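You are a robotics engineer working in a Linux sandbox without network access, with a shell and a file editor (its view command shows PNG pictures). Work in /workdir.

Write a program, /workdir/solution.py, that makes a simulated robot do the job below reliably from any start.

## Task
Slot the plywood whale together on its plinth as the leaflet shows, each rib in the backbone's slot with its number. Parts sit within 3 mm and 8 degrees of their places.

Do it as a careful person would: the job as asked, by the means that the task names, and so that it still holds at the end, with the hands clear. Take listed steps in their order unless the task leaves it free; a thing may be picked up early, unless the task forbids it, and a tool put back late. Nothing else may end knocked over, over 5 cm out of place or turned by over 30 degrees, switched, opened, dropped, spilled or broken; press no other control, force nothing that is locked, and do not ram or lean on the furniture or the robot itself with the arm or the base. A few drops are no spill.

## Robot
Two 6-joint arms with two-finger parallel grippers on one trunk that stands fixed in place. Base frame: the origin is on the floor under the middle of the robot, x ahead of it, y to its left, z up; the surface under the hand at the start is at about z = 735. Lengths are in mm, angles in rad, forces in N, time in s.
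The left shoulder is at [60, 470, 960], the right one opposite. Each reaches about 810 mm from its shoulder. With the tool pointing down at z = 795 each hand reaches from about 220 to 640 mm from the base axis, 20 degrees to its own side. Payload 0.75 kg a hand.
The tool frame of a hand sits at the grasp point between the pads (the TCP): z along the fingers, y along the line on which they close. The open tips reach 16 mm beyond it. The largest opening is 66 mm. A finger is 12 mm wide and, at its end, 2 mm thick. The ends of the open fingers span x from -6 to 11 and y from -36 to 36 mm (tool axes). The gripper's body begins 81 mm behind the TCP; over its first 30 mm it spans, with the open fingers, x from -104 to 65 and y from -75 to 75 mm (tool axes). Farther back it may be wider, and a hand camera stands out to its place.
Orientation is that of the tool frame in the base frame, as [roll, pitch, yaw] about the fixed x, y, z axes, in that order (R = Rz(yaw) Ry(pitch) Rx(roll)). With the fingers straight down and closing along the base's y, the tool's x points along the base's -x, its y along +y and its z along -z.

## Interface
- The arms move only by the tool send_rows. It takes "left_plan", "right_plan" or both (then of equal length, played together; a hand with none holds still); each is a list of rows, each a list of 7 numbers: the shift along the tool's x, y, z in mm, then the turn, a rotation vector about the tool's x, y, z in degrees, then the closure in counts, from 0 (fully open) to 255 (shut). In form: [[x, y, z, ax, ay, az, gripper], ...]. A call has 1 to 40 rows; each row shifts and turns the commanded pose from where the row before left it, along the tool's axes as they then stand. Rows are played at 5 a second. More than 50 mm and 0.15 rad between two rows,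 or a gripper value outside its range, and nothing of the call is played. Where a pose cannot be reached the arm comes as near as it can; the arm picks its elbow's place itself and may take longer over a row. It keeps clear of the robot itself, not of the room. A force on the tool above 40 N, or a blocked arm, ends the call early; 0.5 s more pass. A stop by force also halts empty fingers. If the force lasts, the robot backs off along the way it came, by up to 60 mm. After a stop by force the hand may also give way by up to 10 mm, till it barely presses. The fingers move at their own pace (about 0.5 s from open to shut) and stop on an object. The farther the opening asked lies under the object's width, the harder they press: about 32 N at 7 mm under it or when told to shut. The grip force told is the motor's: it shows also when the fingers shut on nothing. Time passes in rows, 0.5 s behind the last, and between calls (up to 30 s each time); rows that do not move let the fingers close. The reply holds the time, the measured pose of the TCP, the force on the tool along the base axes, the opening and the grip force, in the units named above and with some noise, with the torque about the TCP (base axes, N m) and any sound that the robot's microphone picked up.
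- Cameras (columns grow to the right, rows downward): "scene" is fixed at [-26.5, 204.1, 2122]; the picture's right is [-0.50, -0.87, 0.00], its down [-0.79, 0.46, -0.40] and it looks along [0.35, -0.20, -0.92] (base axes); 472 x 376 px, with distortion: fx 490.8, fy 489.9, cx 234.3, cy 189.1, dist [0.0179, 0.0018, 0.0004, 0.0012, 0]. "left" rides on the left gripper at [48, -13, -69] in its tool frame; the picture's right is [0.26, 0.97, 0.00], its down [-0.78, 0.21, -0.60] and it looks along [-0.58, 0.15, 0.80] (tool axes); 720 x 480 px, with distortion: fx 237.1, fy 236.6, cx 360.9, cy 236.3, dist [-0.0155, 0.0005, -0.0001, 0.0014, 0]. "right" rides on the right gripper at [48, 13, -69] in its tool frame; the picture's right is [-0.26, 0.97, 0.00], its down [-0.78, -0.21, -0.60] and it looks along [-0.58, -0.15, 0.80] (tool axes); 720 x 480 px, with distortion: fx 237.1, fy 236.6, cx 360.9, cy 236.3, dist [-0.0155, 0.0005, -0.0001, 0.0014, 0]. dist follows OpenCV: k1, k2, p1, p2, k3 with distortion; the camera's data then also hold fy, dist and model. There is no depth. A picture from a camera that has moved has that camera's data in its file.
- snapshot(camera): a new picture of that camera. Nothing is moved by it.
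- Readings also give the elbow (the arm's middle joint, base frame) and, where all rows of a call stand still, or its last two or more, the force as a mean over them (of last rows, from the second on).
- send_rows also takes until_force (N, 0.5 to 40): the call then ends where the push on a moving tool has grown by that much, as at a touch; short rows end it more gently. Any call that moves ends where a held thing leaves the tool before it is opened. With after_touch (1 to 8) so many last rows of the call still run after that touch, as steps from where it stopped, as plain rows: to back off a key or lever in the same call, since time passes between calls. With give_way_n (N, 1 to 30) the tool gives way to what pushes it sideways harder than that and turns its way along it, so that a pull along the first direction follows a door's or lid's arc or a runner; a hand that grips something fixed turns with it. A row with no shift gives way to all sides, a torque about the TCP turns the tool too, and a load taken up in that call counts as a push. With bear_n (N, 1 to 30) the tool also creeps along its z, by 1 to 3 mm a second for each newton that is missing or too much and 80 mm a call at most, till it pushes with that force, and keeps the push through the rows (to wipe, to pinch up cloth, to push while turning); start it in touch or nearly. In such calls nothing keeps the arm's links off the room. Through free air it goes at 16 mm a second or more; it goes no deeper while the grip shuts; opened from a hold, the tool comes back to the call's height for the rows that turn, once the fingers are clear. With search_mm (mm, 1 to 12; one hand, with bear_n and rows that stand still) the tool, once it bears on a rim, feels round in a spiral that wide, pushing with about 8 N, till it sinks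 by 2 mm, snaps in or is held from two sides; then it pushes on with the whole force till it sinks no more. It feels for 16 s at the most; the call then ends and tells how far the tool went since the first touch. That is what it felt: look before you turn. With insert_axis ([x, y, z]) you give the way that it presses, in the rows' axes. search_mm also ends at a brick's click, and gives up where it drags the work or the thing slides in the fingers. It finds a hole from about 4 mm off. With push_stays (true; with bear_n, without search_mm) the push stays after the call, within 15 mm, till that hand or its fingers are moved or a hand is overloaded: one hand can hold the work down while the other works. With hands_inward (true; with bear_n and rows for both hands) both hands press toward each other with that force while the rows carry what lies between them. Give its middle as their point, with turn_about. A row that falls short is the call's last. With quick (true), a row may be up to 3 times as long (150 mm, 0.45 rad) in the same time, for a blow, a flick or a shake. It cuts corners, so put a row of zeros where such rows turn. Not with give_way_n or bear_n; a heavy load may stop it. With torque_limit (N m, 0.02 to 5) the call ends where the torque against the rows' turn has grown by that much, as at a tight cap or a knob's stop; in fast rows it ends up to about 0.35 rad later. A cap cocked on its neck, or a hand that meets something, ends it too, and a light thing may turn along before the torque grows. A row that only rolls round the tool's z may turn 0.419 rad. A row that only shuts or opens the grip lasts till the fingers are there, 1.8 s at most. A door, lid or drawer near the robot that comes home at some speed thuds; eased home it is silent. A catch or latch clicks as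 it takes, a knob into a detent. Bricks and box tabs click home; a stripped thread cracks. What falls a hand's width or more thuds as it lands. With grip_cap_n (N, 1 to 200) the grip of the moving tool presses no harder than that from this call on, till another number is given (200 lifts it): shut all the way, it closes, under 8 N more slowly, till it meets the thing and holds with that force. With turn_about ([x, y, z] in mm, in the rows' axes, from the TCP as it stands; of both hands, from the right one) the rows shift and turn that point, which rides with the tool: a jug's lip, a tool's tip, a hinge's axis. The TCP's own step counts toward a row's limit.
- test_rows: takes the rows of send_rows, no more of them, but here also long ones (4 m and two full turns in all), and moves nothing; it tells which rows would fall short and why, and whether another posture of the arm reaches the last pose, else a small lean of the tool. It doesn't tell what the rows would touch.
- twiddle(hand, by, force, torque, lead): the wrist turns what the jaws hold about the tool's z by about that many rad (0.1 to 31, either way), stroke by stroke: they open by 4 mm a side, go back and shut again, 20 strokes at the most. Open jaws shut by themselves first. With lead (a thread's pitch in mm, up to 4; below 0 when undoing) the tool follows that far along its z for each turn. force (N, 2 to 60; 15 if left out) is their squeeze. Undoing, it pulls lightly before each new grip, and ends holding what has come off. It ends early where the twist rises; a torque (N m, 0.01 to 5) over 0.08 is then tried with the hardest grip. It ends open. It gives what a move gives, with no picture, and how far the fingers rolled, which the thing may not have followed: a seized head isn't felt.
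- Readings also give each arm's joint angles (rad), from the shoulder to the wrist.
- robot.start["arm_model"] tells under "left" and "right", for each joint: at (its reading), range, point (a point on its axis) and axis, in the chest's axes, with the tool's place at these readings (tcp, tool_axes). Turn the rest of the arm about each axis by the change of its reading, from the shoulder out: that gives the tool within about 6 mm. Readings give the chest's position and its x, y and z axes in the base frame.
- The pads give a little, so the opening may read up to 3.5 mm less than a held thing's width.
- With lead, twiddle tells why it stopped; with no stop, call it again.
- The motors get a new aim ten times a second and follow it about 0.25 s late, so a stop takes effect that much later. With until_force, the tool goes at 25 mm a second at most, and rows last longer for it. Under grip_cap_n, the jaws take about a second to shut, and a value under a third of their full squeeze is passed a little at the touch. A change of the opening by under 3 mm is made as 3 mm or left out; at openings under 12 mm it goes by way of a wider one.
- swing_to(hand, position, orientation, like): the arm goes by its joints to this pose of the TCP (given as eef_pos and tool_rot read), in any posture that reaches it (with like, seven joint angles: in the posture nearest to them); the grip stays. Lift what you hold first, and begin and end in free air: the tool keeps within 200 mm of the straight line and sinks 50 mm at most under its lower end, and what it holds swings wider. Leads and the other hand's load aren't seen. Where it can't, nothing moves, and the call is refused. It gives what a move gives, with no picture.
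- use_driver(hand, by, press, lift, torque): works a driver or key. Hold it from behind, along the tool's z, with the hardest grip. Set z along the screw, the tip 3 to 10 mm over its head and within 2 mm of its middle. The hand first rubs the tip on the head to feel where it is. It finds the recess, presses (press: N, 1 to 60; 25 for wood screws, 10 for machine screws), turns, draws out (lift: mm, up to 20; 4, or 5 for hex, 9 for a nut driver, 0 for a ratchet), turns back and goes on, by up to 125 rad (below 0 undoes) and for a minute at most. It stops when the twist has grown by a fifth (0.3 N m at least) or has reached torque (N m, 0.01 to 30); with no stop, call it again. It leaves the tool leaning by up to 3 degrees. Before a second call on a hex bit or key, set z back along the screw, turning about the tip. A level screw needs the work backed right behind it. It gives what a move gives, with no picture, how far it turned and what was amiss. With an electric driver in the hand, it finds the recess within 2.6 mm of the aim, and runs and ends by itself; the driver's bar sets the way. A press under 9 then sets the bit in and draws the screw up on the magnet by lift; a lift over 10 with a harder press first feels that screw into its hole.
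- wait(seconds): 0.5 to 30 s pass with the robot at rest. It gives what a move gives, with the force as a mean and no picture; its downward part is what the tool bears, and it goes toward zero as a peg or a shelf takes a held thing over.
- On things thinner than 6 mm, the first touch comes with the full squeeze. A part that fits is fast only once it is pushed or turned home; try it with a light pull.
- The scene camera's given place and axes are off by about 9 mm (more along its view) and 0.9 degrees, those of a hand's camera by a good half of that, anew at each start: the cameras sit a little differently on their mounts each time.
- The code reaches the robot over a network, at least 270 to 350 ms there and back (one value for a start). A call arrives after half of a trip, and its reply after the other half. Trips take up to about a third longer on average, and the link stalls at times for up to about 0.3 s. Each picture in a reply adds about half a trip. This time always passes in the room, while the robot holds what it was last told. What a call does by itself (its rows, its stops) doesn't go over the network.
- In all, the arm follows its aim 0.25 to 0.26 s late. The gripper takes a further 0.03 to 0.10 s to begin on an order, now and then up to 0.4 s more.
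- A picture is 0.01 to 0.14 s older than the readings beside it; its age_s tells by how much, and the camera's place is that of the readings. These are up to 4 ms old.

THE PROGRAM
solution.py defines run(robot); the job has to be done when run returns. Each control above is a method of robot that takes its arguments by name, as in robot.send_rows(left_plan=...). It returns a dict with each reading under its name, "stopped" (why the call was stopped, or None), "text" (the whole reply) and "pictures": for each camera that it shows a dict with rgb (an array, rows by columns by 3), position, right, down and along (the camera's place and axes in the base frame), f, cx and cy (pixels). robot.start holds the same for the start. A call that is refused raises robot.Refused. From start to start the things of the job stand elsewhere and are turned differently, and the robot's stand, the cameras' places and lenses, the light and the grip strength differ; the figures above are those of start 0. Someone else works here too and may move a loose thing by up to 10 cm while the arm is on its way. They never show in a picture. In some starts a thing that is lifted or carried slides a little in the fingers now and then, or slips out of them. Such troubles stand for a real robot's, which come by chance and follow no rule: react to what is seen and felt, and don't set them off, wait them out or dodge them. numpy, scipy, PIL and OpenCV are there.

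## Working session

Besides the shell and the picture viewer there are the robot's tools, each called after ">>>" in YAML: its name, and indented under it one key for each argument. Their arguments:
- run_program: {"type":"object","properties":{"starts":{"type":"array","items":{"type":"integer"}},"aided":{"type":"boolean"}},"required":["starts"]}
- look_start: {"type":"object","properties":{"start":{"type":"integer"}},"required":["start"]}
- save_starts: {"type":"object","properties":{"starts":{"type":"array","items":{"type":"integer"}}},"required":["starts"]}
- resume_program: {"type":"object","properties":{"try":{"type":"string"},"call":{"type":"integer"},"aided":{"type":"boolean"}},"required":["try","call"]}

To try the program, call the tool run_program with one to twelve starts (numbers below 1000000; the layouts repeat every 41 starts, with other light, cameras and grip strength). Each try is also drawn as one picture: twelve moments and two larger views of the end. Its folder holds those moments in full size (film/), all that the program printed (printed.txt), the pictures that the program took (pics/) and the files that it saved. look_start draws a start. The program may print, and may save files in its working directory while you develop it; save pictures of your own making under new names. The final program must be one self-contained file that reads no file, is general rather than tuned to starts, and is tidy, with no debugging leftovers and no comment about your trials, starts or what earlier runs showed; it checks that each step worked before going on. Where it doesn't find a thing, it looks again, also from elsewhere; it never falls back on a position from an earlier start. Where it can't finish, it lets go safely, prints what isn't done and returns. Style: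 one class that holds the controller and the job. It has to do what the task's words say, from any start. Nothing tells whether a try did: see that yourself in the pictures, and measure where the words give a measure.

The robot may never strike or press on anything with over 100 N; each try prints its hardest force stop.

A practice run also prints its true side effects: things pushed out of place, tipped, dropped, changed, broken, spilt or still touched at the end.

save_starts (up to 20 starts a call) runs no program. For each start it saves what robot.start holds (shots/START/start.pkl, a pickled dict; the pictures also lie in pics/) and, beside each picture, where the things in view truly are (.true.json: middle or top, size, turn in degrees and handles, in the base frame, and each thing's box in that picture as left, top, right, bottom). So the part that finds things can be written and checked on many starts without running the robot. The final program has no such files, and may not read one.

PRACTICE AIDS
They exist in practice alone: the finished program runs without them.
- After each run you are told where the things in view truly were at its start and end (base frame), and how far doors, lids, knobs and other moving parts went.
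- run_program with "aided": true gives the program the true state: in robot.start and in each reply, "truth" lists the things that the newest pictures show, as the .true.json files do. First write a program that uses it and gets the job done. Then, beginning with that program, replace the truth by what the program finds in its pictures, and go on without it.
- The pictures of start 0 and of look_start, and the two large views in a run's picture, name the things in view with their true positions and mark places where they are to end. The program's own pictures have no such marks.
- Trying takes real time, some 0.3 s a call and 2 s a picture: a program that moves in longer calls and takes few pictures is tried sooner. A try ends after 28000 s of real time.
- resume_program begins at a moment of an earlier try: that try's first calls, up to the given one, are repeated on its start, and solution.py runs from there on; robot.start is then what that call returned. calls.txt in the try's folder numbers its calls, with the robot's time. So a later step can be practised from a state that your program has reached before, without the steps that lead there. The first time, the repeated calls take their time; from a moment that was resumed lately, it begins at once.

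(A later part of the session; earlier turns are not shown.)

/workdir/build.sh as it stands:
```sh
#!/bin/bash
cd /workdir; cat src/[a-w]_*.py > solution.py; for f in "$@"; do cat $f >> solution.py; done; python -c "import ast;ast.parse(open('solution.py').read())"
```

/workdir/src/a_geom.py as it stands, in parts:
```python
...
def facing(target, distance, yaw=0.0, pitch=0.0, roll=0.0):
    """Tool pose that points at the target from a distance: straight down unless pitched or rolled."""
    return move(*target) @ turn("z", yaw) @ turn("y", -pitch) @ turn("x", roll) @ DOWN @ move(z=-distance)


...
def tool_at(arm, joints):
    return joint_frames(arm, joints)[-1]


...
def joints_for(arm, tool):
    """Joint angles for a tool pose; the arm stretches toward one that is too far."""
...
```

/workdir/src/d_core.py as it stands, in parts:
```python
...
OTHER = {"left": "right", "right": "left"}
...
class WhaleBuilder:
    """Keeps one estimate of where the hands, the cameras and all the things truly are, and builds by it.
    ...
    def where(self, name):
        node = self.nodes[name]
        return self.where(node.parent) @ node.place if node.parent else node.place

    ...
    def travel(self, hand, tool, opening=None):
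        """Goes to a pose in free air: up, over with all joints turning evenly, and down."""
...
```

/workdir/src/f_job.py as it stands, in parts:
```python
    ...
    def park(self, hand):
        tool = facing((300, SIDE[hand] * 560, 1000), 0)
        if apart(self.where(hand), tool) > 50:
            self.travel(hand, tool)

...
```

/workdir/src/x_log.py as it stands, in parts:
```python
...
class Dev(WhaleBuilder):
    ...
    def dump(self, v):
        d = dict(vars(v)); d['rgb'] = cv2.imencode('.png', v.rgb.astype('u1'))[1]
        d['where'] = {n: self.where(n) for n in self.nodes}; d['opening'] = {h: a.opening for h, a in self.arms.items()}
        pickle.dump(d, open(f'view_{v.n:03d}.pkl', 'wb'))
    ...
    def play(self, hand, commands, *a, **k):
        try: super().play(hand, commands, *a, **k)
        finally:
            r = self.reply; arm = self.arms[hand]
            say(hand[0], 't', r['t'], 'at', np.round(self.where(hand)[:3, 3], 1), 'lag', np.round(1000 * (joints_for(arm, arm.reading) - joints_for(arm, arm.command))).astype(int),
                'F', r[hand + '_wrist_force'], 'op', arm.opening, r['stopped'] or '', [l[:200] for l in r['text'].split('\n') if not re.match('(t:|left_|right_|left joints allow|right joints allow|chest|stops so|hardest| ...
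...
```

>>> run_program:
  starts: [8,0,2]

```text
start 8: the program ran to its end; ended at 1390 s after 737 calls; force stops 0; side effects: whale rib is still touched; picture: runs/013_start8/film.png
truly, at the start (base frame, mm): slotted plinth middle [378.0, 19.0, 745.0], turned -84.0 degrees; plywood leg middle [543.0, 434.0, 782.0], turned -89.0 degrees; plywood leg middle [553.0, -313.0, 782.0], turned -84.0 degrees; blue wave middle [273.0, 429.0, 757.0], turned -89.0 degrees; teal wave middle [338.0, -335.0, 757.0], turned -84.0 degrees; black name plate middle [284.0, -340.0, 756.0], turned -84.0 degrees; beige rib middle [328.0, 384.0, 772.0], turned -89.0 degrees; blue rib middle [382.0, 385.0, 776.0], turned -89.0 degrees; white flipper rib middle [435.0, 432.0, 779.0], turned -89.0 degrees; beige rib middle [490.0, 387.0, 780.0], turned -89.0 degrees; blue rib middle [488.0, 479.0, 779.0], turned -89.0 degrees; white rib middle [380.0, 477.0, 778.0], turned -89.0 degrees; beige rib middle [504.0, -364.0, 775.0], turned -84.0 degrees; blue rib middle [494.0, -273.0, 772.0], turned -84.0 degrees; white rib middle [440.0, -278.0, 769.0], turned -84.0 degrees; beige rib middle [396.0, -375.0, 766.0], turned -84.0 degrees
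truly, at the end (base frame, mm): slotted plinth middle [379.0, 18.0, 745.0], turned -84.0 degrees; plywood leg middle [371.0, 105.0, 786.0], turned -174.0 degrees; plywood leg middle [382.0, -14.0, 786.0], turned -174.0 degrees; blue wave middle [418.0, 101.0, 761.0], turned 95.0 degrees; teal wave middle [434.0, -55.0, 761.0], turned 96.0 degrees; black name plate middle [335.0, -46.0, 760.0], turned -84.0 degrees; beige rib middle [365.0, 165.0, 806.0], turned -173.0 degrees; blue rib middle [367.0, 143.0, 814.0], turned 7.0 degrees; white flipper rib middle [432.0, 432.0, 779.0], turned -89.0 degrees; beige rib middle [487.0, 387.0, 780.0], turned -89.0 degrees; blue rib middle [485.0, 479.0, 779.0], turned -89.0 degrees; beige rib middle [501.0, -365.0, 775.0], turned -84.0 degrees; blue rib middle [491.0, -274.0, 772.0], turned -84.0 degrees; white rib middle [437.0, -279.0, 769.0], turned -84.0 degrees; beige rib middle [393.0, -376.0, 766.0], turned -84.0 degrees; blue rib middle [447.0, -370.0, 763.0], turned -84.0 degrees
EXC Lost('plinth')

start 0: the program ran to its end; ended at 797 s after 422 calls; force stops 0; side effects: none; picture: runs/013_start0/film.png
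truly, at the start (base frame, mm): slotted plinth middle [418.0, -26.0, 745.0], turned -85.0 degrees; plywood leg middle [662.0, 349.0, 782.0], turned -100.0 degrees; plywood leg middle [617.0, -382.0, 782.0], turned -86.0 degrees; blue wave middle [396.0, 398.0, 757.0], turned -100.0 degrees; teal wave middle [402.0, -397.0, 757.0], turned -86.0 degrees; black name plate middle [348.0, -401.0, 756.0], turned -86.0 degrees; beige rib middle [441.0, 343.0, 772.0], turned -100.0 degrees; blue rib middle [494.0, 333.0, 776.0], turned -100.0 degrees; white flipper rib middle [556.0, 369.0, 779.0], turned -100.0 degrees; beige rib middle [600.0, 314.0, 780.0], turned -100.0 degrees; blue rib middle [617.0, 404.0, 779.0], turned -100.0 degrees; white rib middle [511.0, 424.0, 778.0], turned -100.0 degrees; beige rib middle [566.0, -432.0, 775.0], turned -86.0 degrees; blue rib middle [560.0, -340.0, 772.0], turned -86.0 degrees; white rib middle [506.0, -344.0, 769.0], turned -86.0 degrees; beige rib middle [459.0, -439.0, 766.0], turned -86.0 degrees
truly, at the end (base frame, mm): slotted plinth middle [418.0, -26.0, 745.0], turned -85.0 degrees; plywood leg middle [406.0, 101.0, 758.0], turned -175.0 degrees; plywood leg middle [421.0, -60.0, 786.0], turned -175.0 degrees; blue wave middle [458.0, 56.0, 761.0], turned -85.0 degrees; teal wave middle [471.0, -99.0, 761.0], turned 95.0 degrees; black name plate middle [373.0, -90.0, 760.0], turned -85.0 degrees; beige rib middle [439.0, 344.0, 772.0], turned -100.0 degrees; blue rib middle [492.0, 334.0, 776.0], turned -100.0 degrees; white flipper rib middle [553.0, 369.0, 779.0], turned -100.0 degrees; beige rib middle [598.0, 315.0, 780.0], turned -100.0 degrees; blue rib middle [615.0, 405.0, 779.0], turned -100.0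 degrees; white rib middle [508.0, 424.0, 778.0], turned -100.0 degrees; beige rib middle [562.0, -432.0, 775.0], turned -86.0 degrees; blue rib middle [556.0, -341.0, 772.0], turned -86.0 degrees; white rib middle [502.0, -344.0, 769.0], turned -86.0 degrees; beige rib middle [455.0, -440.0, 766.0], turned -86.0 degrees
EXC Trouble('the left arm stopped short')

start 2: the program ran to its end; ended at 622 s after 332 calls; force stops 0; side effects: whale wave blue is still touched; picture: runs/013_start2/film.png
truly, at the start (base frame, mm): slotted plinth middle [452.0, -46.0, 745.0], turned -92.0 degrees; plywood leg middle [558.0, 333.0, 782.0], turned -105.0 degrees; plywood leg middle [584.0, -384.0, 782.0], turned -77.0 degrees; blue wave middle [297.0, 404.0, 757.0], turned -105.0 degrees; teal wave middle [374.0, -431.0, 757.0], turned -77.0 degrees; black name plate middle [321.0, -443.0, 756.0], turned -77.0 degrees; beige rib middle [337.0, 345.0, 772.0], turned -105.0 degrees; blue rib middle [389.0, 331.0, 776.0], turned -105.0 degrees; white flipper rib middle [454.0, 361.0, 779.0], turned -105.0 degrees; beige rib middle [494.0, 302.0, 780.0], turned -105.0 degrees; blue rib middle [518.0, 391.0, 779.0], turned -105.0 degrees; white rib middle [414.0, 420.0, 778.0], turned -105.0 degrees; beige rib middle [542.0, -441.0, 775.0], turned -77.0 degrees; blue rib middle [522.0, -351.0, 772.0], turned -77.0 degrees; white rib middle [469.0, -363.0, 769.0], turned -77.0 degrees; beige rib middle [436.0, -464.0, 766.0], turned -77.0 degrees
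truly, at the end (base frame, mm): slotted plinth middle [449.0, -47.0, 745.0], turned -92.0 degrees; plywood leg middle [557.0, 333.0, 782.0], turned -105.0 degrees; plywood leg middle [584.0, -384.0, 782.0], turned -77.0 degrees; blue wave middle [498.0, 24.0, 790.0], turned -93.0 degrees; teal wave middle [494.0, -126.0, 761.0], turned 88.0 degrees; black name plate middle [397.0, -105.0, 760.0], turned -92.0 degrees; white flipper rib middle [453.0, 361.0, 779.0], turned -105.0 degrees; beige rib middle [493.0, 303.0, 780.0], turned -105.0 degrees; blue rib middle [517.0, 391.0, 779.0], turned -105.0 degrees; white rib middle [413.0, 420.0, 778.0], turned -105.0 degrees; beige rib middle [542.0, -441.0, 775.0], turned -77.0 degrees; blue rib middle [522.0, -351.0, 772.0], turned -77.0 degrees; white rib middle [469.0, -363.0, 769.0], turned -77.0 degrees; beige rib middle [436.0, -464.0, 766.0], turned -77.0 degrees; blue rib middle [489.0, -452.0, 763.0], turned -77.0 degrees; white rib middle [416.0, -374.0, 760.0], turned -77.0 degrees
EXC Trouble('the blue wave does not go into its seat')
```

```bash
cd /workdir; cat /tmp/pl.txt; for s in 8 0 2; do echo "#### $s"; grep -E "=====|miss|seated|placed|in hand|TROUBLE" runs/013_start$s/log.txt | cut -c1-200; done
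```

```text
0 27 rib 9[5] rE0@0,30 | rib 10[5] rE0@0,27 | rib 11[6] rE0@0,24 | rib 12[6] rE0@0,32
2 26 blue wave[6] lF-15@-48,27 | rib 9[5] rE0@0,30 | rib 10[5] rE-12@0,27 | rib 11[6] rF-45@-9,29 | rib 12[6] rE-12@0,32
3 22 blue wave[6] lF15@48,27 | !!!backbone | rib 9[5] rE12@0,30 | rib 10[6] rE-12@0,27 | rib 11[6] rF45@9,29 | rib 12[6] rE12@0,32
4 39 !!!teal wave | blue wave[5] lF0@-47,26 | hind leg[8] rE50@0,76 | !!!backbone | rib 7[8] rF60@15,52 | rib 8[6] rF45@13,53 | rib 9[9] rF30@13,47 | rib 10[6] rF45@11,32 | rib 11[6] rF45@9,29 | rib 12[7] rE24@0,32
5 27 teal wave[9] rF45@50,25 | hind leg[7] rE36@0,76 | backbone[8] lF-30@-210,51 | rib 7[35] rE12@0,46>lF105@17,24>rF-45@-13,57 | rib 8[15] rE36@0,43 | rib 9[6] rF30@11,44 | rib 10[6] rF45@11,32 | rib 11[7] rF45@9,29 | rib 12[8] rE-12@0,32
9 29 teal wave[9] rF45@50,25 | rib 7[6] rF45@13,57 | rib 8[6] rF45@13,53 | rib 9[6] rF30@11,44 | rib 10[6] rF45@11,32 | rib 11[6] rF45@9,29 | rib 12[7] rE-24@0,32
12 33 teal wave[7] rF30@49,25 | !!!backbone | rib 4[7] lE24@0,51 | rib 5[7] lE24@0,50 | rib 7[44] rE24@0,46>lF105@17,24>rF-45@-18,47>lF30@9,60 | rib 8[12] rE36@0,43 | rib 9[10] rE36@0,40 | rib 10[6] rF45@11,32 | rib 11[7] rF45@9,29 | rib 12[7] rE12@0,32
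13 33 blue wave[7] lF15@48,27 | backbone[7] lF-30@-210,51 | rib 9[5] rE-12@0,30 | rib 10[5] rE-12@0,27 | rib 11[6] rE0@0,24 | rib 12[9] rF45@10,27
14 35 rib 9[5] rE-12@0,30 | rib 10[5] rE-12@0,27 | rib 11[6] rF45@9,29 | rib 12[6] rE0@0,32
15 32 hind leg[5] rE36@0,76 | rib 7[6] rE24@0,36 | rib 8[7] rF45@13,53 | rib 9[6] rF30@11,44 | rib 10[6] rE-12@0,27 | rib 11[6] rF45@9,29 | rib 12[6] rE12@0,32
17 62 !!!teal wave | hind leg[40] rE36@0,76>lF-105@-12,48>rF45@13,47>lF-30@-10,69 | !!!backbone | rib 7[44] rE24@0,46>lF-105@-17,24>rF45@18,47>lF-30@-10,60 | rib 8[45] rE24@0,43>lF-105@-15,22>rF45@11,51>lF-30@-13,50 | rib 9[20] rF30@11,44>lF-60@-14,44 | rib 10[15] rF15@5,42>lF-60@-11,28 | rib 11[19] rF15@5,41>lF-60@-12,26 | rib 12[10] rF45@10,27
18 27 rib 9[5] rE12@0,30 | rib 10[5] rE-12@0,27 | rib 11[6] rF45@9,29 | rib 12[6] rE0@0,32
19 26 backbone[6] lF-45@-178,50 | rib 9[5] rE0@0,30 | rib 10[5] rE0@0,27 | rib 11[6] rE0@0,24 | rib 12[6] rE0@0,32
#### 8
===== name plate [('right', array([  0.,   0.,  25., 180.,   0.,   0.]), 6.0)]
   grip miss [-0.16  0.   -0.57  0.27 -0.   -0.13]
   in hand [-0.07 -0.05 -0.7   0.14  0.03  0.19]
   in hand [-0.08 -0.06 -0.91  0.29  0.03  0.24]
   in hand [-0.09 -0.04 -0.99  0.27  0.02  0.23]
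   in hand [-0.09 -0.04 -1.04  0.19  0.01  0.23]
   hover miss [ 0.13  0.64 -0.86  0.01  0.06 -0.12]
   in hand [-0.07 -0.03 -1.02  0.19  0.27  0.24]
   seated [-0.5   0.58  0.67 -0.07 -0.29 -0.21] strain 9.557166583889511
   placed [-0.27  0.02  0.   -0.37 -0.19 -0.01]
===== teal wave [('right', array([  0.,   0.,  27., 180.,   0.,   0.]), 6.0)]
   grip miss [-0.26  0.56  0.14 -0.12 -0.07 -0.1 ]
   in hand [ 0.21  0.01 -0.66 -0.43 -0.29 -0.02]
   in hand [ 0.24 -0.01 -0.7  -0.22 -0.34 -0.04]
   in hand [ 0.27 -0.02 -0.7  -0.14 -0.32 -0.04]
   in hand [ 0.29 -0.03 -0.7  -0.06 -0.29 -0.03]
   hover miss [-0.26 -0.18  1.5   0.03  0.06 -0.07]
   in hand [ 0.41 -0.05 -0.85 -0.04 -0.94 -0.01]
   seated [ 0.4  -0.84 -0.21 -0.36  0.48 -0.02] strain 11.816541569176707
   placed [ 0.07 -0.06 -0.    0.27  0.02  0.01]
===== blue wave [('left', array([  48.42,    0.  ,   27.31, -178.46,   -0.  ,   23.49]), 6.0)]
   grip miss [-0.35 -0.88 -0.25  0.25 -0.04 -0.4 ]
   in hand [ 1.   -0.   -0.1  -0.09  0.1  -0.16]
   in hand [ 1.06 -0.01 -0.01 -0.15  0.47 -0.25]
   in hand [ 1.08 -0.07 -0.02 -0.1   0.49 -0.29]
   in hand [ 1.11 -0.08 -0.15 -0.03  0.62 -0.34]
   hover miss [ 1.85  0.43 -1.58  0.12 -0.3   0.29]
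   in hand [ 1.39 -0.05 -0.51  0.07  0.88 -0.36]
   seated [ 0.44 -1.35  0.51  0.05  0.11  0.55] strain 9.945038898757275
   placed [ 0.31 -0.02 -0.04  0.33  0.22 -0.13]
===== front leg [('left', array([  0. ,   0. ,  76.6, 180. ,   0. ,   0. ]), 6.0)]
   grip miss [-0.53  0.38  0.28 -0.06 -0.07  0.01]
   in hand [ 0.56  0.06 -0.64  0.42  0.31  0.13]
   in hand [ 0.51  0.08 -0.59  0.39  0.37  0.16]
   in hand [ 0.46  0.11 -0.52  0.33  0.43  0.17]
   in hand [ 0.46  0.12 -0.51  0.29  0.48  0.12]
   hover miss [ 0.5   0.2  -0.34  0.03  0.01  0.01]
   in hand [ 0.21  0.14 -0.7   0.07  2.01  0.06]
   seated [-1.92  3.73 11.67  0.87 -0.92 -0.01] strain 11.836903557802088
   in hand [ 0.31  0.1  -0.48  0.19  1.71  0.02]
   in hand [ 0.3   0.12 -0.55  0.23  1.61  0.01]
   hover miss [-0.58  0.97 -1.01  0.07  0.05  0.09]
   in hand [ 0.14  0.11 -0.45  0.05  5.05  0.05]
   seated [ 3.08  2.15 -0.6   0.34 -3.03 -0.04] strain 8.13647870770285
   placed [-0.03  0.02 -0.   -0.14 -0.21  0.13]
===== hind leg [('right', array([  0. ,   0. ,  76.6,   0. , 180. ,   0. ]), 6.0)]
   grip miss [-0.41  0.03 -0.51 -0.15  0.02  0.03]
   in hand [ 0.94 -0.03 -0.62 -0.25  0.49  0.06]
   in hand [ 0.96 -0.04 -0.63 -0.18  0.48  0.07]
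   in hand [ 0.94 -0.05 -0.6  -0.14  0.5   0.07]
   in hand [ 0.92 -0.05 -0.57 -0.12  0.53  0.05]
   hover miss [-0.04  0.19 -0.47  0.05 -0.07 -0.05]
   in hand [ 0.91 -0.05 -0.47 -0.25  0.21  0.03]
   seated [-1.88 -2.36 12.05 -0.6   0.25 -0.  ] strain 8.552814166778944
   in hand [ 0.86 -0.08 -0.3  -0.15  0.67 -0.03]
   in hand [ 0.83 -0.11 -0.33  0.    0.75 -0.01]
   hover miss [-0.24  0.03 -0.75  0.03  0.18  0.12]
   in hand [ 0.78 -0.15 -0.35 -0.25 -1.09  0.11]
   seated [ 1.75 -1.45 -0.12 -0.09 -1.68 -0.01] strain 8.357323622366039
   placed [-0.33 -0.02  0.    0.1  -0.05 -0.03]
===== backbone [('left', array([-64.,   0.,  25.,   0., 180.,   0.]), 6.0)]
   grip miss [-0.16  0.3  -0.06  0.22  0.2  -0.03]
   in hand [ 0.96  0.08 -0.54  0.2   0.02 -0.03]
   in hand [ 0.94  0.05 -0.53  0.23 -0.12  0.  ]
   in hand [ 0.94  0.05 -0.57  0.23 -0.16  0.02]
   in hand [ 0.93  0.05 -0.6   0.23 -0.19  0.02]
   hover miss [-0.14  0.23 -2.28  0.11 -0.07  0.08]
   in hand [ 0.89  0.07 -0.68  0.32  0.1   0.09]
   seated [ 3.41  0.78  0.28  0.33 -0.57 -0.16] strain 8.670159526844714
   placed [ 0.25  0.3  -0.07 -0.44 -0.04 -0.07]
===== rib 1 [('left', array([   0.  ,    0.  ,   33.58,  120.95, -120.95,   12.71]), 51.8)]
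   grip miss [ 0.17 -0.53  0.37 -0.02  0.07 -0.13]
   in hand [-0.12  0.06 -0.24 -0.13  0.17  0.16]
   in hand [-0.18  0.07 -0.2  -0.08  0.16  0.12]
   in hand [-0.18  0.07 -0.19 -0.1   0.16  0.09]
   in hand [-0.18  0.08 -0.2  -0.1   0.16  0.08]
   hover miss [ 0.15 -0.15 -1.72  0.01  0.01  0.15]
   in hand [-0.31  0.09  0.08 -0.05 -9.31  0.11]
   seated [ -1.61   4.34 -12.89   9.35  -0.14  -0.72] strain 4.065477870541486
   in hand [-0.38  0.1   0.15 -0.02 -9.1   0.07]
   in hand [-0.35  0.07  0.04  0.09 -8.95  0.1 ]
   hover miss [-0.29  0.19  0.41  0.25 -0.18 -0.06]
   in hand [ -0.02   0.09  -0.09   0.14 -16.9    0.03]
   seated [ -1.47   4.35 -10.69   7.94   0.19  -0.28] strain 1.4926113474248268
   in hand [  0.14   0.1   -0.23   0.22 -17.06  -0.05]
   in hand [  0.08   0.11  -0.23   0.21 -17.17   0.01]
   hover miss [-1.88  0.55 -1.76  0.14 -0.05 -0.16]
   in hand [ -0.09   0.13  -0.21   0.22 -17.43   0.08]
   seated [-2.71  1.46  2.73  0.6   0.35 -0.04] strain 8.59425569087989
   in hand [ -0.09   0.14  -0.22   0.23 -17.44   0.11]
   in hand [ -0.1    0.15  -0.22   0.24 -17.49   0.14]
   hover miss [ 1.76  0.07 -1.59  0.07 -0.01  0.01]
   in hand [ -0.09   0.16  -0.27   0.25 -17.42   0.17]
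   seated [-0.57 -1.31 26.46  0.06  0.95  0.51] strain 8.35317996276865
   in hand [ -0.15   0.18  -0.42   0.3  -17.14   0.16]
   in hand [ -0.15   0.2   -0.49   0.33 -17.1    0.18]
   hover miss [-0.72 -1.91  0.03  0.01 -0.02  0.18]
   in hand [  0.21   0.19  -0.58   0.31 -13.15  -0.03]
   seated [-2.78 -5.44 25.73 -3.93  1.15  1.05] strain 9.891520091184475
   in hand [  0.18   0.15  -0.72   0.27 -12.7   -0.08]
   in hand [  0.21   0.21  -0.73  -0.14 -12.57  -0.21]
   hover miss [ 0.74  1.12  0.72  0.2  -0.11 -0.15]
   in hand [  0.29   0.2   -0.75  -0.16 -12.43  -0.22]
   seated [-1.76  3.28 -1.85  0.49  0.74 -0.28] strain 9.71018620245161
   placed [ 0.07  0.1   0.01 -1.06  0.07 -0.15]
===== rib 2 [('left', array([   5.44,    0.  ,   64.92, -178.46,   -0.  ,   23.49]), 6.0)]
   grip miss [-0.24  0.54 -0.04  0.14  0.03 -0.01]
   in hand [ 0.57  0.09 -0.49  0.23  0.56  0.18]
   in hand [ 0.42  0.12 -0.34  0.22  0.74  0.26]
   in hand [ 0.34  0.16 -0.19  0.22  0.88  0.25]
   in hand [ 0.3   0.19 -0.07  0.21  0.9   0.23]
   hover miss [-0.35  0.21 -0.65 -0.11 -0.12 -0.11]
!! TROUBLE in set_in Lost plinth
#### 0
===== name plate [('right', array([  0.,   0.,  25.,   0., 180.,   0.]), 6.0)]
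   grip miss [ 0.16  0.08 -0.34 -0.14  0.15 -0.14]
   in hand [-0.07 -0.   -0.44 -0.07 -0.39  0.05]
   in hand [-0.05 -0.01 -0.54 -0.16 -0.42  0.11]
   in hand [-0.1  -0.01 -0.56 -0.17 -0.28  0.13]
   in hand [-0.09  0.2   1.19 -3.44  0.58  0.15]
   hover miss [ 0.06 -0.33 -1.76 -0.13 -0.06  0.05]
   in hand [-0.15  0.25  0.51 -3.41  0.22  0.1 ]
   seated [-0.27  1.61 -1.23  0.29 -0.03 -0.03] strain 11.555386655319921
   placed [ 0.15  0.07 -0.01 -0.44  0.17  0.03]
===== teal wave [('right', array([  0.,   0.,  27., 180.,   0.,   0.]), 6.0)]
   grip miss [ 0.07 -0.6   0.46  0.08 -0.01  0.05]
   in hand [ 0.19  0.02 -0.69 -0.21  0.14  0.08]
   in hand [ 0.22  0.02 -0.82 -0.19  0.07  0.1 ]
   in hand [ 0.25  0.02 -0.84 -0.18 -0.1   0.08]
   in hand [ 0.28 -0.01 -0.85 -0.17 -0.21  0.08]
   hover miss [-0.   -0.19  0.3  -0.04  0.07  0.32]
   in hand [ 0.5  -0.02 -0.94 -0.18 -0.66  0.12]
   seated [ 0.41 -0.55 -0.1  -0.25  0.39  0.03] strain 8.419140548616838
   placed [0.09 0.05 0.01 0.12 0.02 0.  ]
===== blue wave [('left', array([  0.,   0.,  27., 180.,   0.,   0.]), 6.0)]
   grip miss [ 0.48  0.86  0.47 -0.22  0.16  0.21]
   in hand [ 0.13 -0.13 -0.95  1.28  0.24 -0.01]
   in hand [ 0.13 -0.09 -1.    1.1   0.18 -0.05]
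   in hand [ 0.12 -0.07 -1.02  0.94  0.18 -0.09]
   in hand [ 0.12 -0.06 -1.05  0.85  0.2  -0.11]
   hover miss [-0.31 -0.42 -0.06 -0.31 -0.04  0.11]
   in hand [ 0.05 -0.05 -0.99  0.79 -0.3  -0.11]
   seated [ 0.01  0.69 -0.22  0.1   0.34 -0.08] strain 8.214039053022475
   placed [0.02 0.03 0.01 0.04 0.02 0.1 ]
===== front leg [('left', array([   0.  ,    0.  ,   76.  , -120.95,  120.95,   12.71]), 27.1)]
   grip miss [-0.17 -0.38  0.38 -0.05 -0.37  0.13]
   in hand [ 0.1   0.14 -0.85  0.13 -1.62 -0.15]
   in hand [ 0.07  0.17 -0.82  0.16 -1.6  -0.07]
   in hand [ 0.1   0.16 -0.84  0.17 -1.62 -0.04]
   in hand [ 0.12  0.15 -0.87  0.17 -1.64 -0.03]
   hover miss [ 0.73 -0.59 -3.58 -0.08 -0.13 -0.05]
   in hand [-0.14  0.13 -0.96  0.34  1.01 -0.17]
   seated [-0.59  0.18 -0.28 -2.06  0.12  0.13] strain 10.869286385287523
   placed [-0.13 -0.   -0.09 -0.08 -0.12 -0.06]
===== hind leg [('right', array([   6.73,    0.  ,   76.71, -178.46,   -0.  ,   23.49]), 6.0)]
   grip miss [ 0.02  0.56  0.44 -0.05 -0.12 -0.14]
   in hand [-0.27 -0.04 -0.67  0.19  0.59  0.09]
   in hand [-0.15 -0.08 -0.58 -0.02  0.58  0.15]
   in hand [-0.1  -0.03 -0.74 -0.14  0.53  0.07]
   in hand [ 0.01 -0.   -0.91 -0.17  0.42  0.05]
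   hover miss [-0.12 -0.59  1.18 -0.09  0.09  0.28]
   in hand [-1.71 -0.08 -2.34  1.29  4.7  -0.2 ]
   seated [ 3.05 -0.65  1.51  1.24 -3.65  0.12] strain 8.927435651236237
   placed [-0.05 -0.    0.    0.08 -0.06 -0.08]
===== backbone [('left', array([-157.5 ,    0.  ,   45.24,    0.  ,  150.  ,    0.  ]), 6.0)]
   grip miss [-0.36  0.39 -0.01 -0.04  0.04  0.22]
   in hand [ 1.5   0.02 -0.15  0.02  0.56 -0.26]
   in hand [ 1.47  0.03 -0.14  0.05  0.63 -0.27]
   in hand [ 1.49  0.05 -0.14  0.05  0.77 -0.27]
   in hand [ 1.48  0.06 -0.18  0.04  0.85 -0.26]
   hover miss [-0.02 -0.37  0.92  0.09  0.25 -0.09]
   in hand [ 2.75  0.07 -0.62 -0.2  -8.96 -0.63]
   seated [ 3.64  0.17 15.43 -0.02 -9.89  0.29] strain 6.331657003937266
   in hand [ 2.95 -0.06 -0.63 -0.34 -9.34 -0.75]
   in hand [ 2.97  0.06 -0.69 -0.28 -9.4  -0.78]
   hover miss [-0.44  0.23  0.5   0.18 -0.04 -0.13]
   in hand [  3.59   0.14  -0.47  -0.2  -12.28  -0.74]
   seated [ 1.83  0.52 -4.28 -0.11 -2.99 -0.19] strain 7.4800307242625195
   in hand [  4.22   0.07  -1.32  -2.82 -15.33  -1.67]
   in hand [  4.46  -0.02  -1.3   -2.99 -14.9   -2.03]
   hover miss [-0.21  3.21 -2.25  0.3   0.17  0.21]
!! TROUBLE in advance Trouble the left arm stopped short
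#### 2
===== name plate [('right', array([  0.,   0.,  25.,   0., 180.,   0.]), 6.0)]
   grip miss [-0.04 -0.74 -0.5   0.03 -0.05  0.09]
   in hand [ 0.31 -0.02  0.26 -0.1   0.17  0.22]
   in hand [ 0.28 -0.02  0.17 -0.07  0.21  0.25]
   in hand [ 0.25 -0.01  0.12 -0.08  0.24  0.26]
   in hand [ 0.37  0.15  1.84 -4.98 -1.42 -0.24]
   hover miss [-0.57  0.36 -0.91  0.39  0.02  0.17]
   in hand [ 0.46  0.14  1.75 -5.09 -2.56 -0.62]
   seated [-0.05  1.69 -1.83  0.23 -0.87  0.39] strain 10.900290600684457
   placed [-0.03  0.05 -0.01 -0.36 -0.08 -0.17]
===== teal wave [('right', array([  0.,   0.,  27., 180.,   0.,   0.]), 6.0)]
   grip miss [-0.08  0.42  0.38 -0.11  0.06  0.02]
   in hand [ 0.05 -0.01 -0.39  0.05 -0.04  0.09]
   in hand [ 0.04  0.02 -0.44  0.13 -0.03  0.06]
   in hand [ 0.07  0.02 -0.47  0.13 -0.07  0.05]
   in hand [ 0.09  0.02 -0.5   0.13 -0.1   0.05]
   hover miss [-0.01  0.4  -0.43  0.12  0.05  0.03]
   in hand [ 0.21  0.02 -0.39  0.1  -0.73  0.1 ]
   seated [ 1.87 -2.25 11.21 -0.86 -0.12 -0.09] strain 11.79556792111839
   in hand [ 0.14  0.02 -0.45 -0.14 -0.36  0.13]
   in hand [ 0.13 -0.   -0.51 -0.19 -0.31  0.12]
   hover miss [-0.15 -0.42  1.39  0.11  0.21  0.09]
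   in hand [ 0.23 -0.   -0.65 -0.21 -0.52  0.16]
   seated [ 0.38 -0.43 -0.43 -0.26  0.27  0.  ] strain 9.953729877928595
   placed [ 0.11 -0.04 -0.01  0.19  0.07 -0.01]
===== blue wave [('left', array([-48.42,   0.  ,  27.31,   0.  , 165.  ,   0.  ]), 6.0)]
   grip miss [ 0.2  -0.12 -0.04 -0.05  0.12  0.01]
   in hand [ 0.26 -0.11 -0.23  0.13 -0.95 -0.16]
   in hand [ 0.47 -0.08 -0.33  0.06 -1.49 -0.19]
   in hand [ 0.56 -0.08 -0.6   0.25 -1.42 -0.26]
   in hand [ 0.61 -0.09 -0.71  0.28 -1.38 -0.33]
   hover miss [-0.61 -0.33 -1.1   0.03  0.04 -0.06]
   in hand [ 0.76 -0.11 -0.87  0.33 -1.59 -0.33]
   seated [ 2.26  3.35 13.5   0.83 -1.12  0.24] strain 10.239254244756125
   in hand [ 0.81 -0.14 -1.1   0.38 -1.6  -0.43]
   in hand [ 0.83 -0.18 -1.19  0.38 -1.56 -0.49]
   hover miss [ 0.36  0.13  1.28  0.04 -0.06 -0.17]
   in hand [ 0.87 -0.19 -1.3   0.39 -1.75 -0.5 ]
   seated [ 1.48  3.01 13.77  0.73 -0.81  0.1 ] strain 12.100563792477487
   in hand [ 0.93 -0.22 -1.52  0.45 -1.67 -0.57]
   in hand [ 0.96 -0.24 -1.73  0.47 -1.64 -0.61]
   hover miss [-0.26  2.07  1.03 -0.18  0.02  0.18]
   in hand [ 1.02 -0.29 -1.92  0.55 -1.72 -0.66]
   seated [ 2.01  4.38 14.42  0.49 -0.59  0.15] strain 9.07090327501055
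   in hand [ 1.06 -0.31 -2.09  0.61 -1.61 -0.65]
   in hand [ 1.1  -0.34 -2.18  0.58 -1.73 -0.68]
   hover miss [-0.38 -1.1  -1.89 -0.05  0.1   0.18]
   in hand [ 1.19 -0.39 -1.7   0.6  -2.37 -0.76]
   seated [-1.68  0.24  3.45 -0.09 -0.59  0.23] strain 9.223369305566735
   in hand [ 1.78 -0.51 -2.27  0.58 -7.58 -0.78]
   in hand [ 1.89 -0.5  -2.73  0.39 -7.48 -0.92]
   hover miss [-1.25 -0.29 -0.8   0.27 -0.3   0.14]
   in hand [ 1.98 -0.63 -3.11  0.4  -7.32 -1.06]
   seated [-1.73 -0.29  2.96 -0.1   0.23  0.18] strain 8.279998462498384
   in hand [ 2.02 -0.67 -3.16  0.36 -7.55 -1.04]
   in hand [ 2.08 -0.66 -3.32  0.34 -7.61 -1.04]
   hover miss [ 0.92 -0.18  1.62  0.13 -0.04  0.05]
   in hand [ 2.02 -0.73 -3.    0.38 -8.28 -1.12]
   seated [ 4.69 -0.6   6.07 -0.   -1.24  0.01] strain 8.20377415907808
!! TROUBLE in set_in Trouble the blue wave does not go into its seat
```

```bash
cd /workdir && awk '/===== front leg/,/===== hind leg/' runs/013_start8/log.txt | cut -c1-190 | awk '/set_in/,0' | head -90
```

```text
 > set_in left front leg
 > travel left
l t 489.0 at [376.3 114.6 906.5] lag [ -5   7  -2 -14   4   1] F [1.7, -2.1, 3.5] op 5.5  
  reg 46 left camera plinth:220/221 bluewave:50/51 tealwave:52/68 frontleg:86/103 moved [ 0.9  -0.17  0.36  0.02 -0.12 -0.06]
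   in hand [ 0.51  0.08 -0.59  0.39  0.37  0.16]
 > line_up left 4
l t 491.4 at [376.3 114.1 899.7] lag [ -9   6  -2 -25   5   2] F [0.8, -1.4, 3.7] op 5.5  
l t 493.1 at [372.3 111.4 893.2] lag [ -7   2   5 -23  -1   3] F [1.7, -1.9, 3.6] op 5.5  
 > advance left 14
l t 495.0 at [371.7 110.5 879.3] lag [ -7   1   7 -19  -2   1] F [1.6, -1.5, 3.5] op 5.5  
l t 496.9 at [371.3 110.9 865.7] lag [ -5  -2  10 -18  -1  -1] F [1.0, -2.0, 4.1] op 5.5  
l t 498.4 at [371.8 110.2 859.9] lag [ -4  -5  13 -16  -4   2] F [0.8, -0.4, 2.9] op 5.5  
l t 500.1 at [371.4 110.6 857. ] lag [ -2  -2  15 -16  -5   3] F [-1.8, 1.1, 2.1] op 5.5  
  reg 47 left camera plinth:181/182 bluewave:31/32 tealwave:47/55 frontleg:97/106 moved [-0.1  -0.03 -0.16 -0.01  0.03 -0.03]
   in hand [ 0.46  0.11 -0.52  0.33  0.43  0.17]
 > line_up left 1.2
l t 502.2 at [371.5 110.9 854.2] lag [ -2   0  16 -13  -2   1] F [-1.6, 2.1, 2.4] op 5.5  
l t 503.8 at [372.5 110.9 852.1] lag [ -1   2  14 -16  -2   1] F [-1.9, 4.0, 2.1] op 5.5  
 > advance left 6
l t 505.7 at [373.4 110.4 847.4] lag [ -2   2   8 -17   4   1] F [-2.8, 3.1, 1.6] op 5.5  
l t 507.4 at [375.4 109.7 845.2] lag [ -5   2   4 -15   1   1] F [-0.1, -0.5, 1.6] op 5.5  
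l t 509.0 at [375.2 110.1 844.7] lag [ -8  11  -3 -14   6  -1] F [2.2, -2.1, 2.0] op 5.5  
  reg 48 left camera plinth:159/159 bluewave:25/27 tealwave:47/51 frontleg:87/98 moved [ 0.12 -0.12  0.09 -0.01 -0.03  0.02]
   in hand [ 0.46  0.12 -0.51  0.29  0.48  0.12]
 > line_up left 0.7
l t 511.2 at [372.3 111.8 841.1] lag [ -8  22   6 -13  -2   0] F [5.5, -5.8, -0.8] op 5.5  
l t 512.6 at [371.4 111.3 841. ] lag [ -7  20  14 -13  -3   4] F [-0.1, 1.2, -2.3] op 5.5  
l t 514.2 at [371.8 111.4 841.3] lag [ -5  18  18 -16  -5   6] F [2.8, -2.4, -2.5] op 5.5  
l t 515.7 at [371.9 111.2 841.7] lag [ -3  15  20 -20  -5   8] F [-3.3, 2.1, -2.6] op 5.5  
l t 517.2 at [372.3 110.4 842.8] lag [ -2  11  20 -19  -5   8] F [-4.4, 4.1, -1.6] op 5.5  
   hover miss [ 0.5   0.2  -0.34  0.03  0.01  0.01]
 > advance left
l t 519.3 at [373.7 109.4 840.7] lag [ -3   1  12 -17   0   3] F [-3.3, 2.6, 1.2] op 5.5  
l t 521.0 at [375.1 108.  839.1] lag [ -4  -1   6 -15  -4   1] F [4.4, -3.2, 6.9] op 5.5  
l t 522.8 at [375.5 108.5 838.7] lag [ -6  -3  -4 -13   2  -1] F [3.3, -4.1, 9.8] op 5.5  
l t 524.5 at [375.7 108.6 838.6] lag [ -7  -8 -10 -12   3  -3] F [4.4, -4.5, 14.4] op 5.5  
  reg 49 left camera plinth:163/163 bluewave:20/22 tealwave:48/52 frontleg:93/106 moved [-0.1  -0.26  0.03 -0.03 -0.   -0.01]
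   in hand [ 0.21  0.14 -0.7   0.07  2.01  0.06]
   seated [-1.92  3.73 11.67  0.87 -0.92 -0.01] strain 11.836903557802088
l t 526.8 at [374.6 110.7 838.6] lag [ -7   7   0 -15 -10   1] F [2.9, -3.0, 3.3] op 5.5  
 > back_off left 15.330524551600433
 > advance left 5 16
l t 529.5 at [370.6 113.7 839.1] lag [ -4  31  10 -16  -3   2] F [1.8, -2.4, -3.4] op 5.5  
l t 531.4 at [370.8 113.4 842.9] lag [ -2  25  25 -17 -11   3] F [3.3, -4.8, -4.6] op 5.5  
l t 533.2 at [374.1 109.8 849.9] lag [  0  28  12 -19  -2   7] F [-1.4, 2.0, -4.0] op 5.5  
l t 535.0 at [374.  110.1 850.8] lag [  0  36  11 -18  -4   5] F [1.4, -1.4, -5.0] op 5.5  
l t 536.8 at [374.9 110.1 856. ] lag [  1  31  10 -20  -5   6] F [4.5, -4.9, -4.0] op 5.5  
  reg 50 left camera plinth:166/166 bluewave:41/42 tealwave:52/57 frontleg:85/93 moved [-0.    0.39  0.07  0.09 -0.    0.  ]
   in hand [ 0.31  0.1  -0.48  0.19  1.71  0.02]
 > line_up left 1.2
l t 538.8 at [374.6 111.2 854.5] lag [ -7  34   0 -14   4  -2] F [7.4, -8.2, -2.5] op 5.5  
l t 540.3 at [373.3 110.5 853.1] lag [ -6  33   0 -18   2   3] F [8.5, -7.7, -2.4] op 5.5  
 > advance left 6
l t 542.6 at [372.2 111.  849. ] lag [ -6   7   9 -17  -5   3] F [0.1, -0.5, 0.9] op 5.5  
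l t 544.2 at [372.7 110.  847.3] lag [ -5   1   7 -18  -5   5] F [1.3, -0.5, 2.7] op 5.5  
l t 545.9 at [371.9 111.4 844.3] lag [ -6  -3  14 -17 -10   3] F [1.9, -0.7, 2.1] op 5.5  
  reg 51 left camera plinth:152/152 bluewave:23/25 tealwave:43/49 frontleg:93/104 moved [ 0.   -0.05  0.19 -0.01 -0.02 -0.02]
   in hand [ 0.3   0.12 -0.55  0.23  1.61  0.01]
 > line_up left 0.7
l t 548.1 at [370.5 113.1 841.4] lag [ -6  -2  28 -20 -13   8] F [-5.5, 6.6, 0.1] op 5.5  
l t 549.6 at [371.8 111.3 842.3] lag [ -5   0  23 -20  -5   2] F [-6.0, 6.8, -0.1] op 5.5  
l t 551.1 at [372.8 110.  842.1] lag [ -5   6  18 -20  -2  -2] F [-2.6, 3.2, 1.3] op 5.5  
l t 552.7 at [372.9 109.9 842.1] lag [ -4  12  12 -21  -1  -3] F [2.0, -2.9, 0.5] op 5.5  
l t 554.2 at [373.2 109.7 842.2] lag [ -3  19   9 -22  -2   1] F [3.1, -3.7, -0.9] op 5.5  
l t 555.7 at [372.9 109.9 842.1] lag [ -3  21   6 -22  -2   3] F [5.6, -6.5, -0.9] op 5.5  
   hover miss [-0.58  0.97 -1.01  0.07  0.05  0.09]
 > advance left
l t 558.0 at [371.6 111.  838.2] lag [ -5   3  12 -16  -5   1] F [-2.6, 3.1, 1.7] op 5.5  
l t 559.7 at [372.2 111.2 836.5] lag [ -6  -2  12 -13   0  -1] F [-1.7, 1.5, 2.8] op 5.5  
l t 561.4 at [372.  110.6 832.8] lag [ -6  -3  13 -11  -2  -3] F [-0.6, 0.0, 4.1] op 5.5  
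l t 563.1 at [372.2 110.2 827.1] lag [-5  1 11 -9 -4 -3] F [-0.6, 1.7, 1.7] op 5.5  
l t 564.8 at [373.1 109.8 826.4] lag [ -4  -5  11 -14  -4   1] F [-4.1, 4.1, 7.2] op 5.5  
l t 566.5 at [373.3 109.2 826.3] lag [ -3 -11   6 -14   1   1] F [-1.0, 0.1, 13.9] op 5.5  
  reg 52 left camera plinth:147/147 bluewave:14/16 tealwave:44/49 frontleg:58/82 moved [-0.09 -0.01 -0.28 -0.    0.01 -0.03]
   in hand [ 0.14  0.11 -0.45  0.05  5.05  0.05]
   seated [ 3.08  2.15 -0.6   0.34 -3.03 -0.04] strain 8.13647870770285
l t 568.8 at [373.  110.3 826.7] lag [ -4   0  10 -15  -9  -2] F [-1.5, 1.9, 4.3] op 5.5  
 > let_go left
l t 570.5 at [372.3 111.1 825.8] lag [ -3   2  11 -15  -5   7] F [-1.3, 2.6, 0.8] op 14.4  
 > back_off left 26 50
 > advance left 5 16
l t 573.3 at [372.  113.3 826.7] lag [ -5  29  14 -18  -5   7] F [1.3, -2.1, -2.4] op 14.4  
l t 575.2 at [372.3 113.3 828.7] lag [ -7  34  18 -20  -9   5] F [0.5, -1.5, -5.1] op 14.4  
l t 577.1 at [371.9 111.5 835.7] lag [ -8  31  15 -17  -3  -1] F [1.7, -0.2, -5.2] op 14.4  
l t 579.0 at [371.8 111.7 840.3] lag [ -8  28  21 -15  -8  -3] F [2.1, -2.8, -4.8] op 14.4  
l t 580.9 at [371.9 111.5 844.6] lag [ -8  33  15 -15   0  -3] F [0.3, -0.5, -5.0] op 14.4  
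l t 582.8 at [372.9 109.9 851.1] lag [ -7  28  18 -15 -10   0] F [1.7, -1.5, -5.1] op 14.4  
l t 584.9 at [370.9 112.5 902.4] lag [ -7  23  24 -15  -8   4] F [1.4, 0.7, -5.3] op 14.4  
  reg 53 left camera plinth:188/188 bluewave:56/56 frontleg:56/61 tealwave:46/58 moved [-0.23  0.2  -0.02  0.02  0.08  0.06]
   placed [-0.03  0.02 -0.   -0.14 -0.21  0.13]
```

View /workdir/runs/013_start0/film.png

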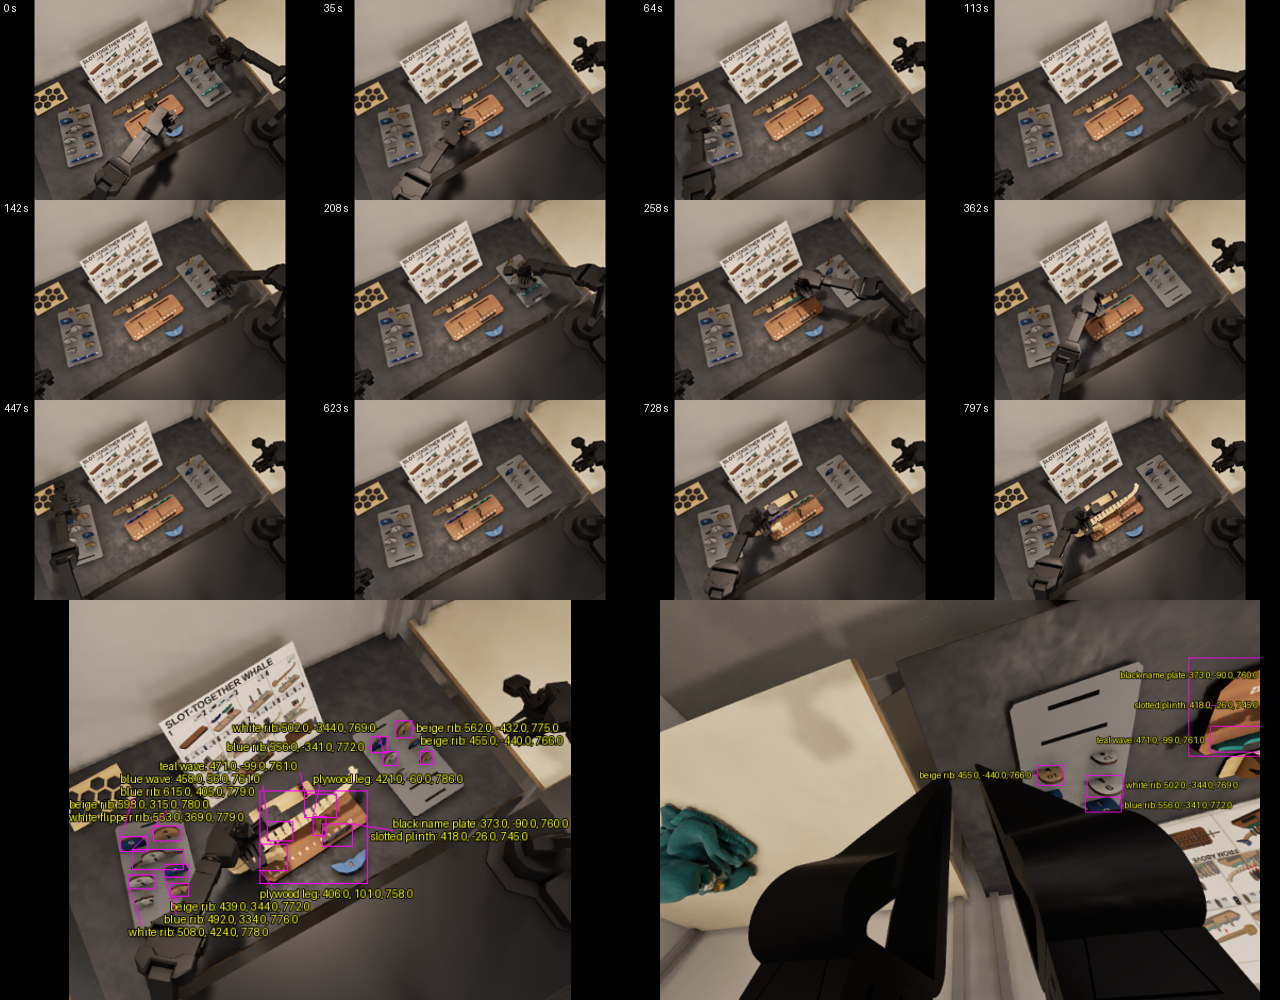

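```bash
cd /workdir && cat > ex_d.py <<'EOF'

def run(robot):
    b = WhaleBuilder(robot); out = []
    rng = np.random.default_rng(1)
    for hand, tool in (('left', facing((372, 110, 900), 0, -80)), ('left', facing((560, 400, 930), 0, 0, 15)), ('right', facing((400, -100, 900), 0, 0)), ('right', facing((320, -420, 900), 0, 0))):
        arm = b.arms[hand]
        b.park(OTHER[hand]); b.travel(hand, tool)
        q0 = joints_for(arm, arm.command); q = q0.copy(); s = rng.choice([-1, 1], 6); rec = []
        for k in range(110):
            if k % 12 not in (10, 11):
                s = np.where(rng.random(6) < 0.1, -s, s); s = np.where(abs(q - q0) > 0.035, -np.sign(q - q0), s)
                q = q + s * rng.uniform(0.001, 0.009 if k < 70 else 0.004, 6)
            b.play(hand, [tool_at(arm, q)], pace=6 if k % 24 < 12 else 2.5)
            rec.append(np.r_[joints_for(arm, arm.command), joints_for(arm, arm.reading)])
        out.append(np.array(rec))
    pickle.dump(out, open('joints.pkl', 'wb'))
EOF
./build.sh src/x_log.py ex_d.py
```

```text
(no output)
```

>>> run_program:
  starts: [8,2]

```text
start 8: the program ran to its end; ended at 714 s after 446 calls; force stops 0; side effects: none; picture: runs/014_start8/film.png
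truly, at the start (base frame, mm): slotted plinth middle [378.0, 19.0, 745.0], turned -84.0 degrees; plywood leg middle [543.0, 434.0, 782.0], turned -89.0 degrees; plywood leg middle [553.0, -313.0, 782.0], turned -84.0 degrees; blue wave middle [273.0, 429.0, 757.0], turned -89.0 degrees; teal wave middle [338.0, -335.0, 757.0], turned -84.0 degrees; black name plate middle [284.0, -340.0, 756.0], turned -84.0 degrees; beige rib middle [328.0, 384.0, 772.0], turned -89.0 degrees; blue rib middle [382.0, 385.0, 776.0], turned -89.0 degrees; white flipper rib middle [435.0, 432.0, 779.0], turned -89.0 degrees; beige rib middle [490.0, 387.0, 780.0], turned -89.0 degrees; blue rib middle [488.0, 479.0, 779.0], turned -89.0 degrees; white rib middle [380.0, 477.0, 778.0], turned -89.0 degrees; beige rib middle [504.0, -364.0, 775.0], turned -84.0 degrees; blue rib middle [494.0, -273.0, 772.0], turned -84.0 degrees; white rib middle [440.0, -278.0, 769.0], turned -84.0 degrees; beige rib middle [396.0, -375.0, 766.0], turned -84.0 degrees
truly, at the end (base frame, mm): slotted plinth middle [378.0, 19.0, 745.0], turned -84.0 degrees; plywood leg middle [543.0, 434.0, 782.0], turned -89.0 degrees; plywood leg middle [553.0, -313.0, 782.0], turned -84.0 degrees; blue wave middle [273.0, 429.0, 757.0], turned -89.0 degrees; teal wave middle [338.0, -335.0, 757.0], turned -84.0 degrees; black name plate middle [284.0, -340.0, 756.0], turned -84.0 degrees; beige rib middle [328.0, 384.0, 772.0], turned -89.0 degrees; blue rib middle [382.0, 385.0, 776.0], turned -89.0 degrees; white flipper rib middle [435.0, 432.0, 779.0], turned -89.0 degrees; beige rib middle [490.0, 387.0, 780.0], turned -89.0 degrees; blue rib middle [488.0, 479.0, 779.0], turned -89.0 degrees; white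 rib middle [380.0, 477.0, 778.0], turned -89.0 degrees; beige rib middle [504.0, -364.0, 775.0], turned -84.0 degrees; blue rib middle [494.0, -273.0, 772.0], turned -84.0 degrees; white rib middle [440.0, -278.0, 769.0], turned -84.0 degrees; beige rib middle [396.0, -375.0, 766.0], turned -84.0 degrees

start 2: the program ran to its end; ended at 693 s after 446 calls; force stops 0; side effects: none; picture: runs/014_start2/film.png
truly, at the start (base frame, mm): slotted plinth middle [452.0, -46.0, 745.0], turned -92.0 degrees; plywood leg middle [558.0, 333.0, 782.0], turned -105.0 degrees; plywood leg middle [584.0, -384.0, 782.0], turned -77.0 degrees; blue wave middle [297.0, 404.0, 757.0], turned -105.0 degrees; teal wave middle [374.0, -431.0, 757.0], turned -77.0 degrees; black name plate middle [321.0, -443.0, 756.0], turned -77.0 degrees; beige rib middle [337.0, 345.0, 772.0], turned -105.0 degrees; blue rib middle [389.0, 331.0, 776.0], turned -105.0 degrees; white flipper rib middle [454.0, 361.0, 779.0], turned -105.0 degrees; beige rib middle [494.0, 302.0, 780.0], turned -105.0 degrees; blue rib middle [518.0, 391.0, 779.0], turned -105.0 degrees; white rib middle [414.0, 420.0, 778.0], turned -105.0 degrees; beige rib middle [542.0, -441.0, 775.0], turned -77.0 degrees; blue rib middle [522.0, -351.0, 772.0], turned -77.0 degrees; white rib middle [469.0, -363.0, 769.0], turned -77.0 degrees; beige rib middle [436.0, -464.0, 766.0], turned -77.0 degrees
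truly, at the end (base frame, mm): slotted plinth middle [452.0, -46.0, 745.0], turned -92.0 degrees; plywood leg middle [558.0, 333.0, 782.0], turned -105.0 degrees; plywood leg middle [584.0, -384.0, 782.0], turned -77.0 degrees; blue wave middle [297.0, 404.0, 757.0], turned -105.0 degrees; teal wave middle [374.0, -431.0, 757.0], turned -77.0 degrees; black name plate middle [321.0, -443.0, 756.0], turned -77.0 degrees; beige rib middle [337.0, 345.0, 772.0], turned -105.0 degrees; blue rib middle [389.0, 331.0, 776.0], turned -105.0 degrees; white flipper rib middle [454.0, 361.0, 779.0], turned -105.0 degrees; beige rib middle [494.0, 302.0, 780.0], turned -105.0 degrees; blue rib middle [518.0, 391.0, 779.0], turned -105.0 degrees; white rib middle [414.0, 420.0, 778.0], turned -105.0 degrees; beige rib middle [542.0, -441.0, 775.0], turned -77.0 degrees; blue rib middle [522.0, -351.0, 772.0], turned -77.0 degrees; white rib middle [469.0, -363.0, 769.0], turned -77.0 degrees; beige rib middle [436.0, -464.0, 766.0], turned -77.0 degrees
```

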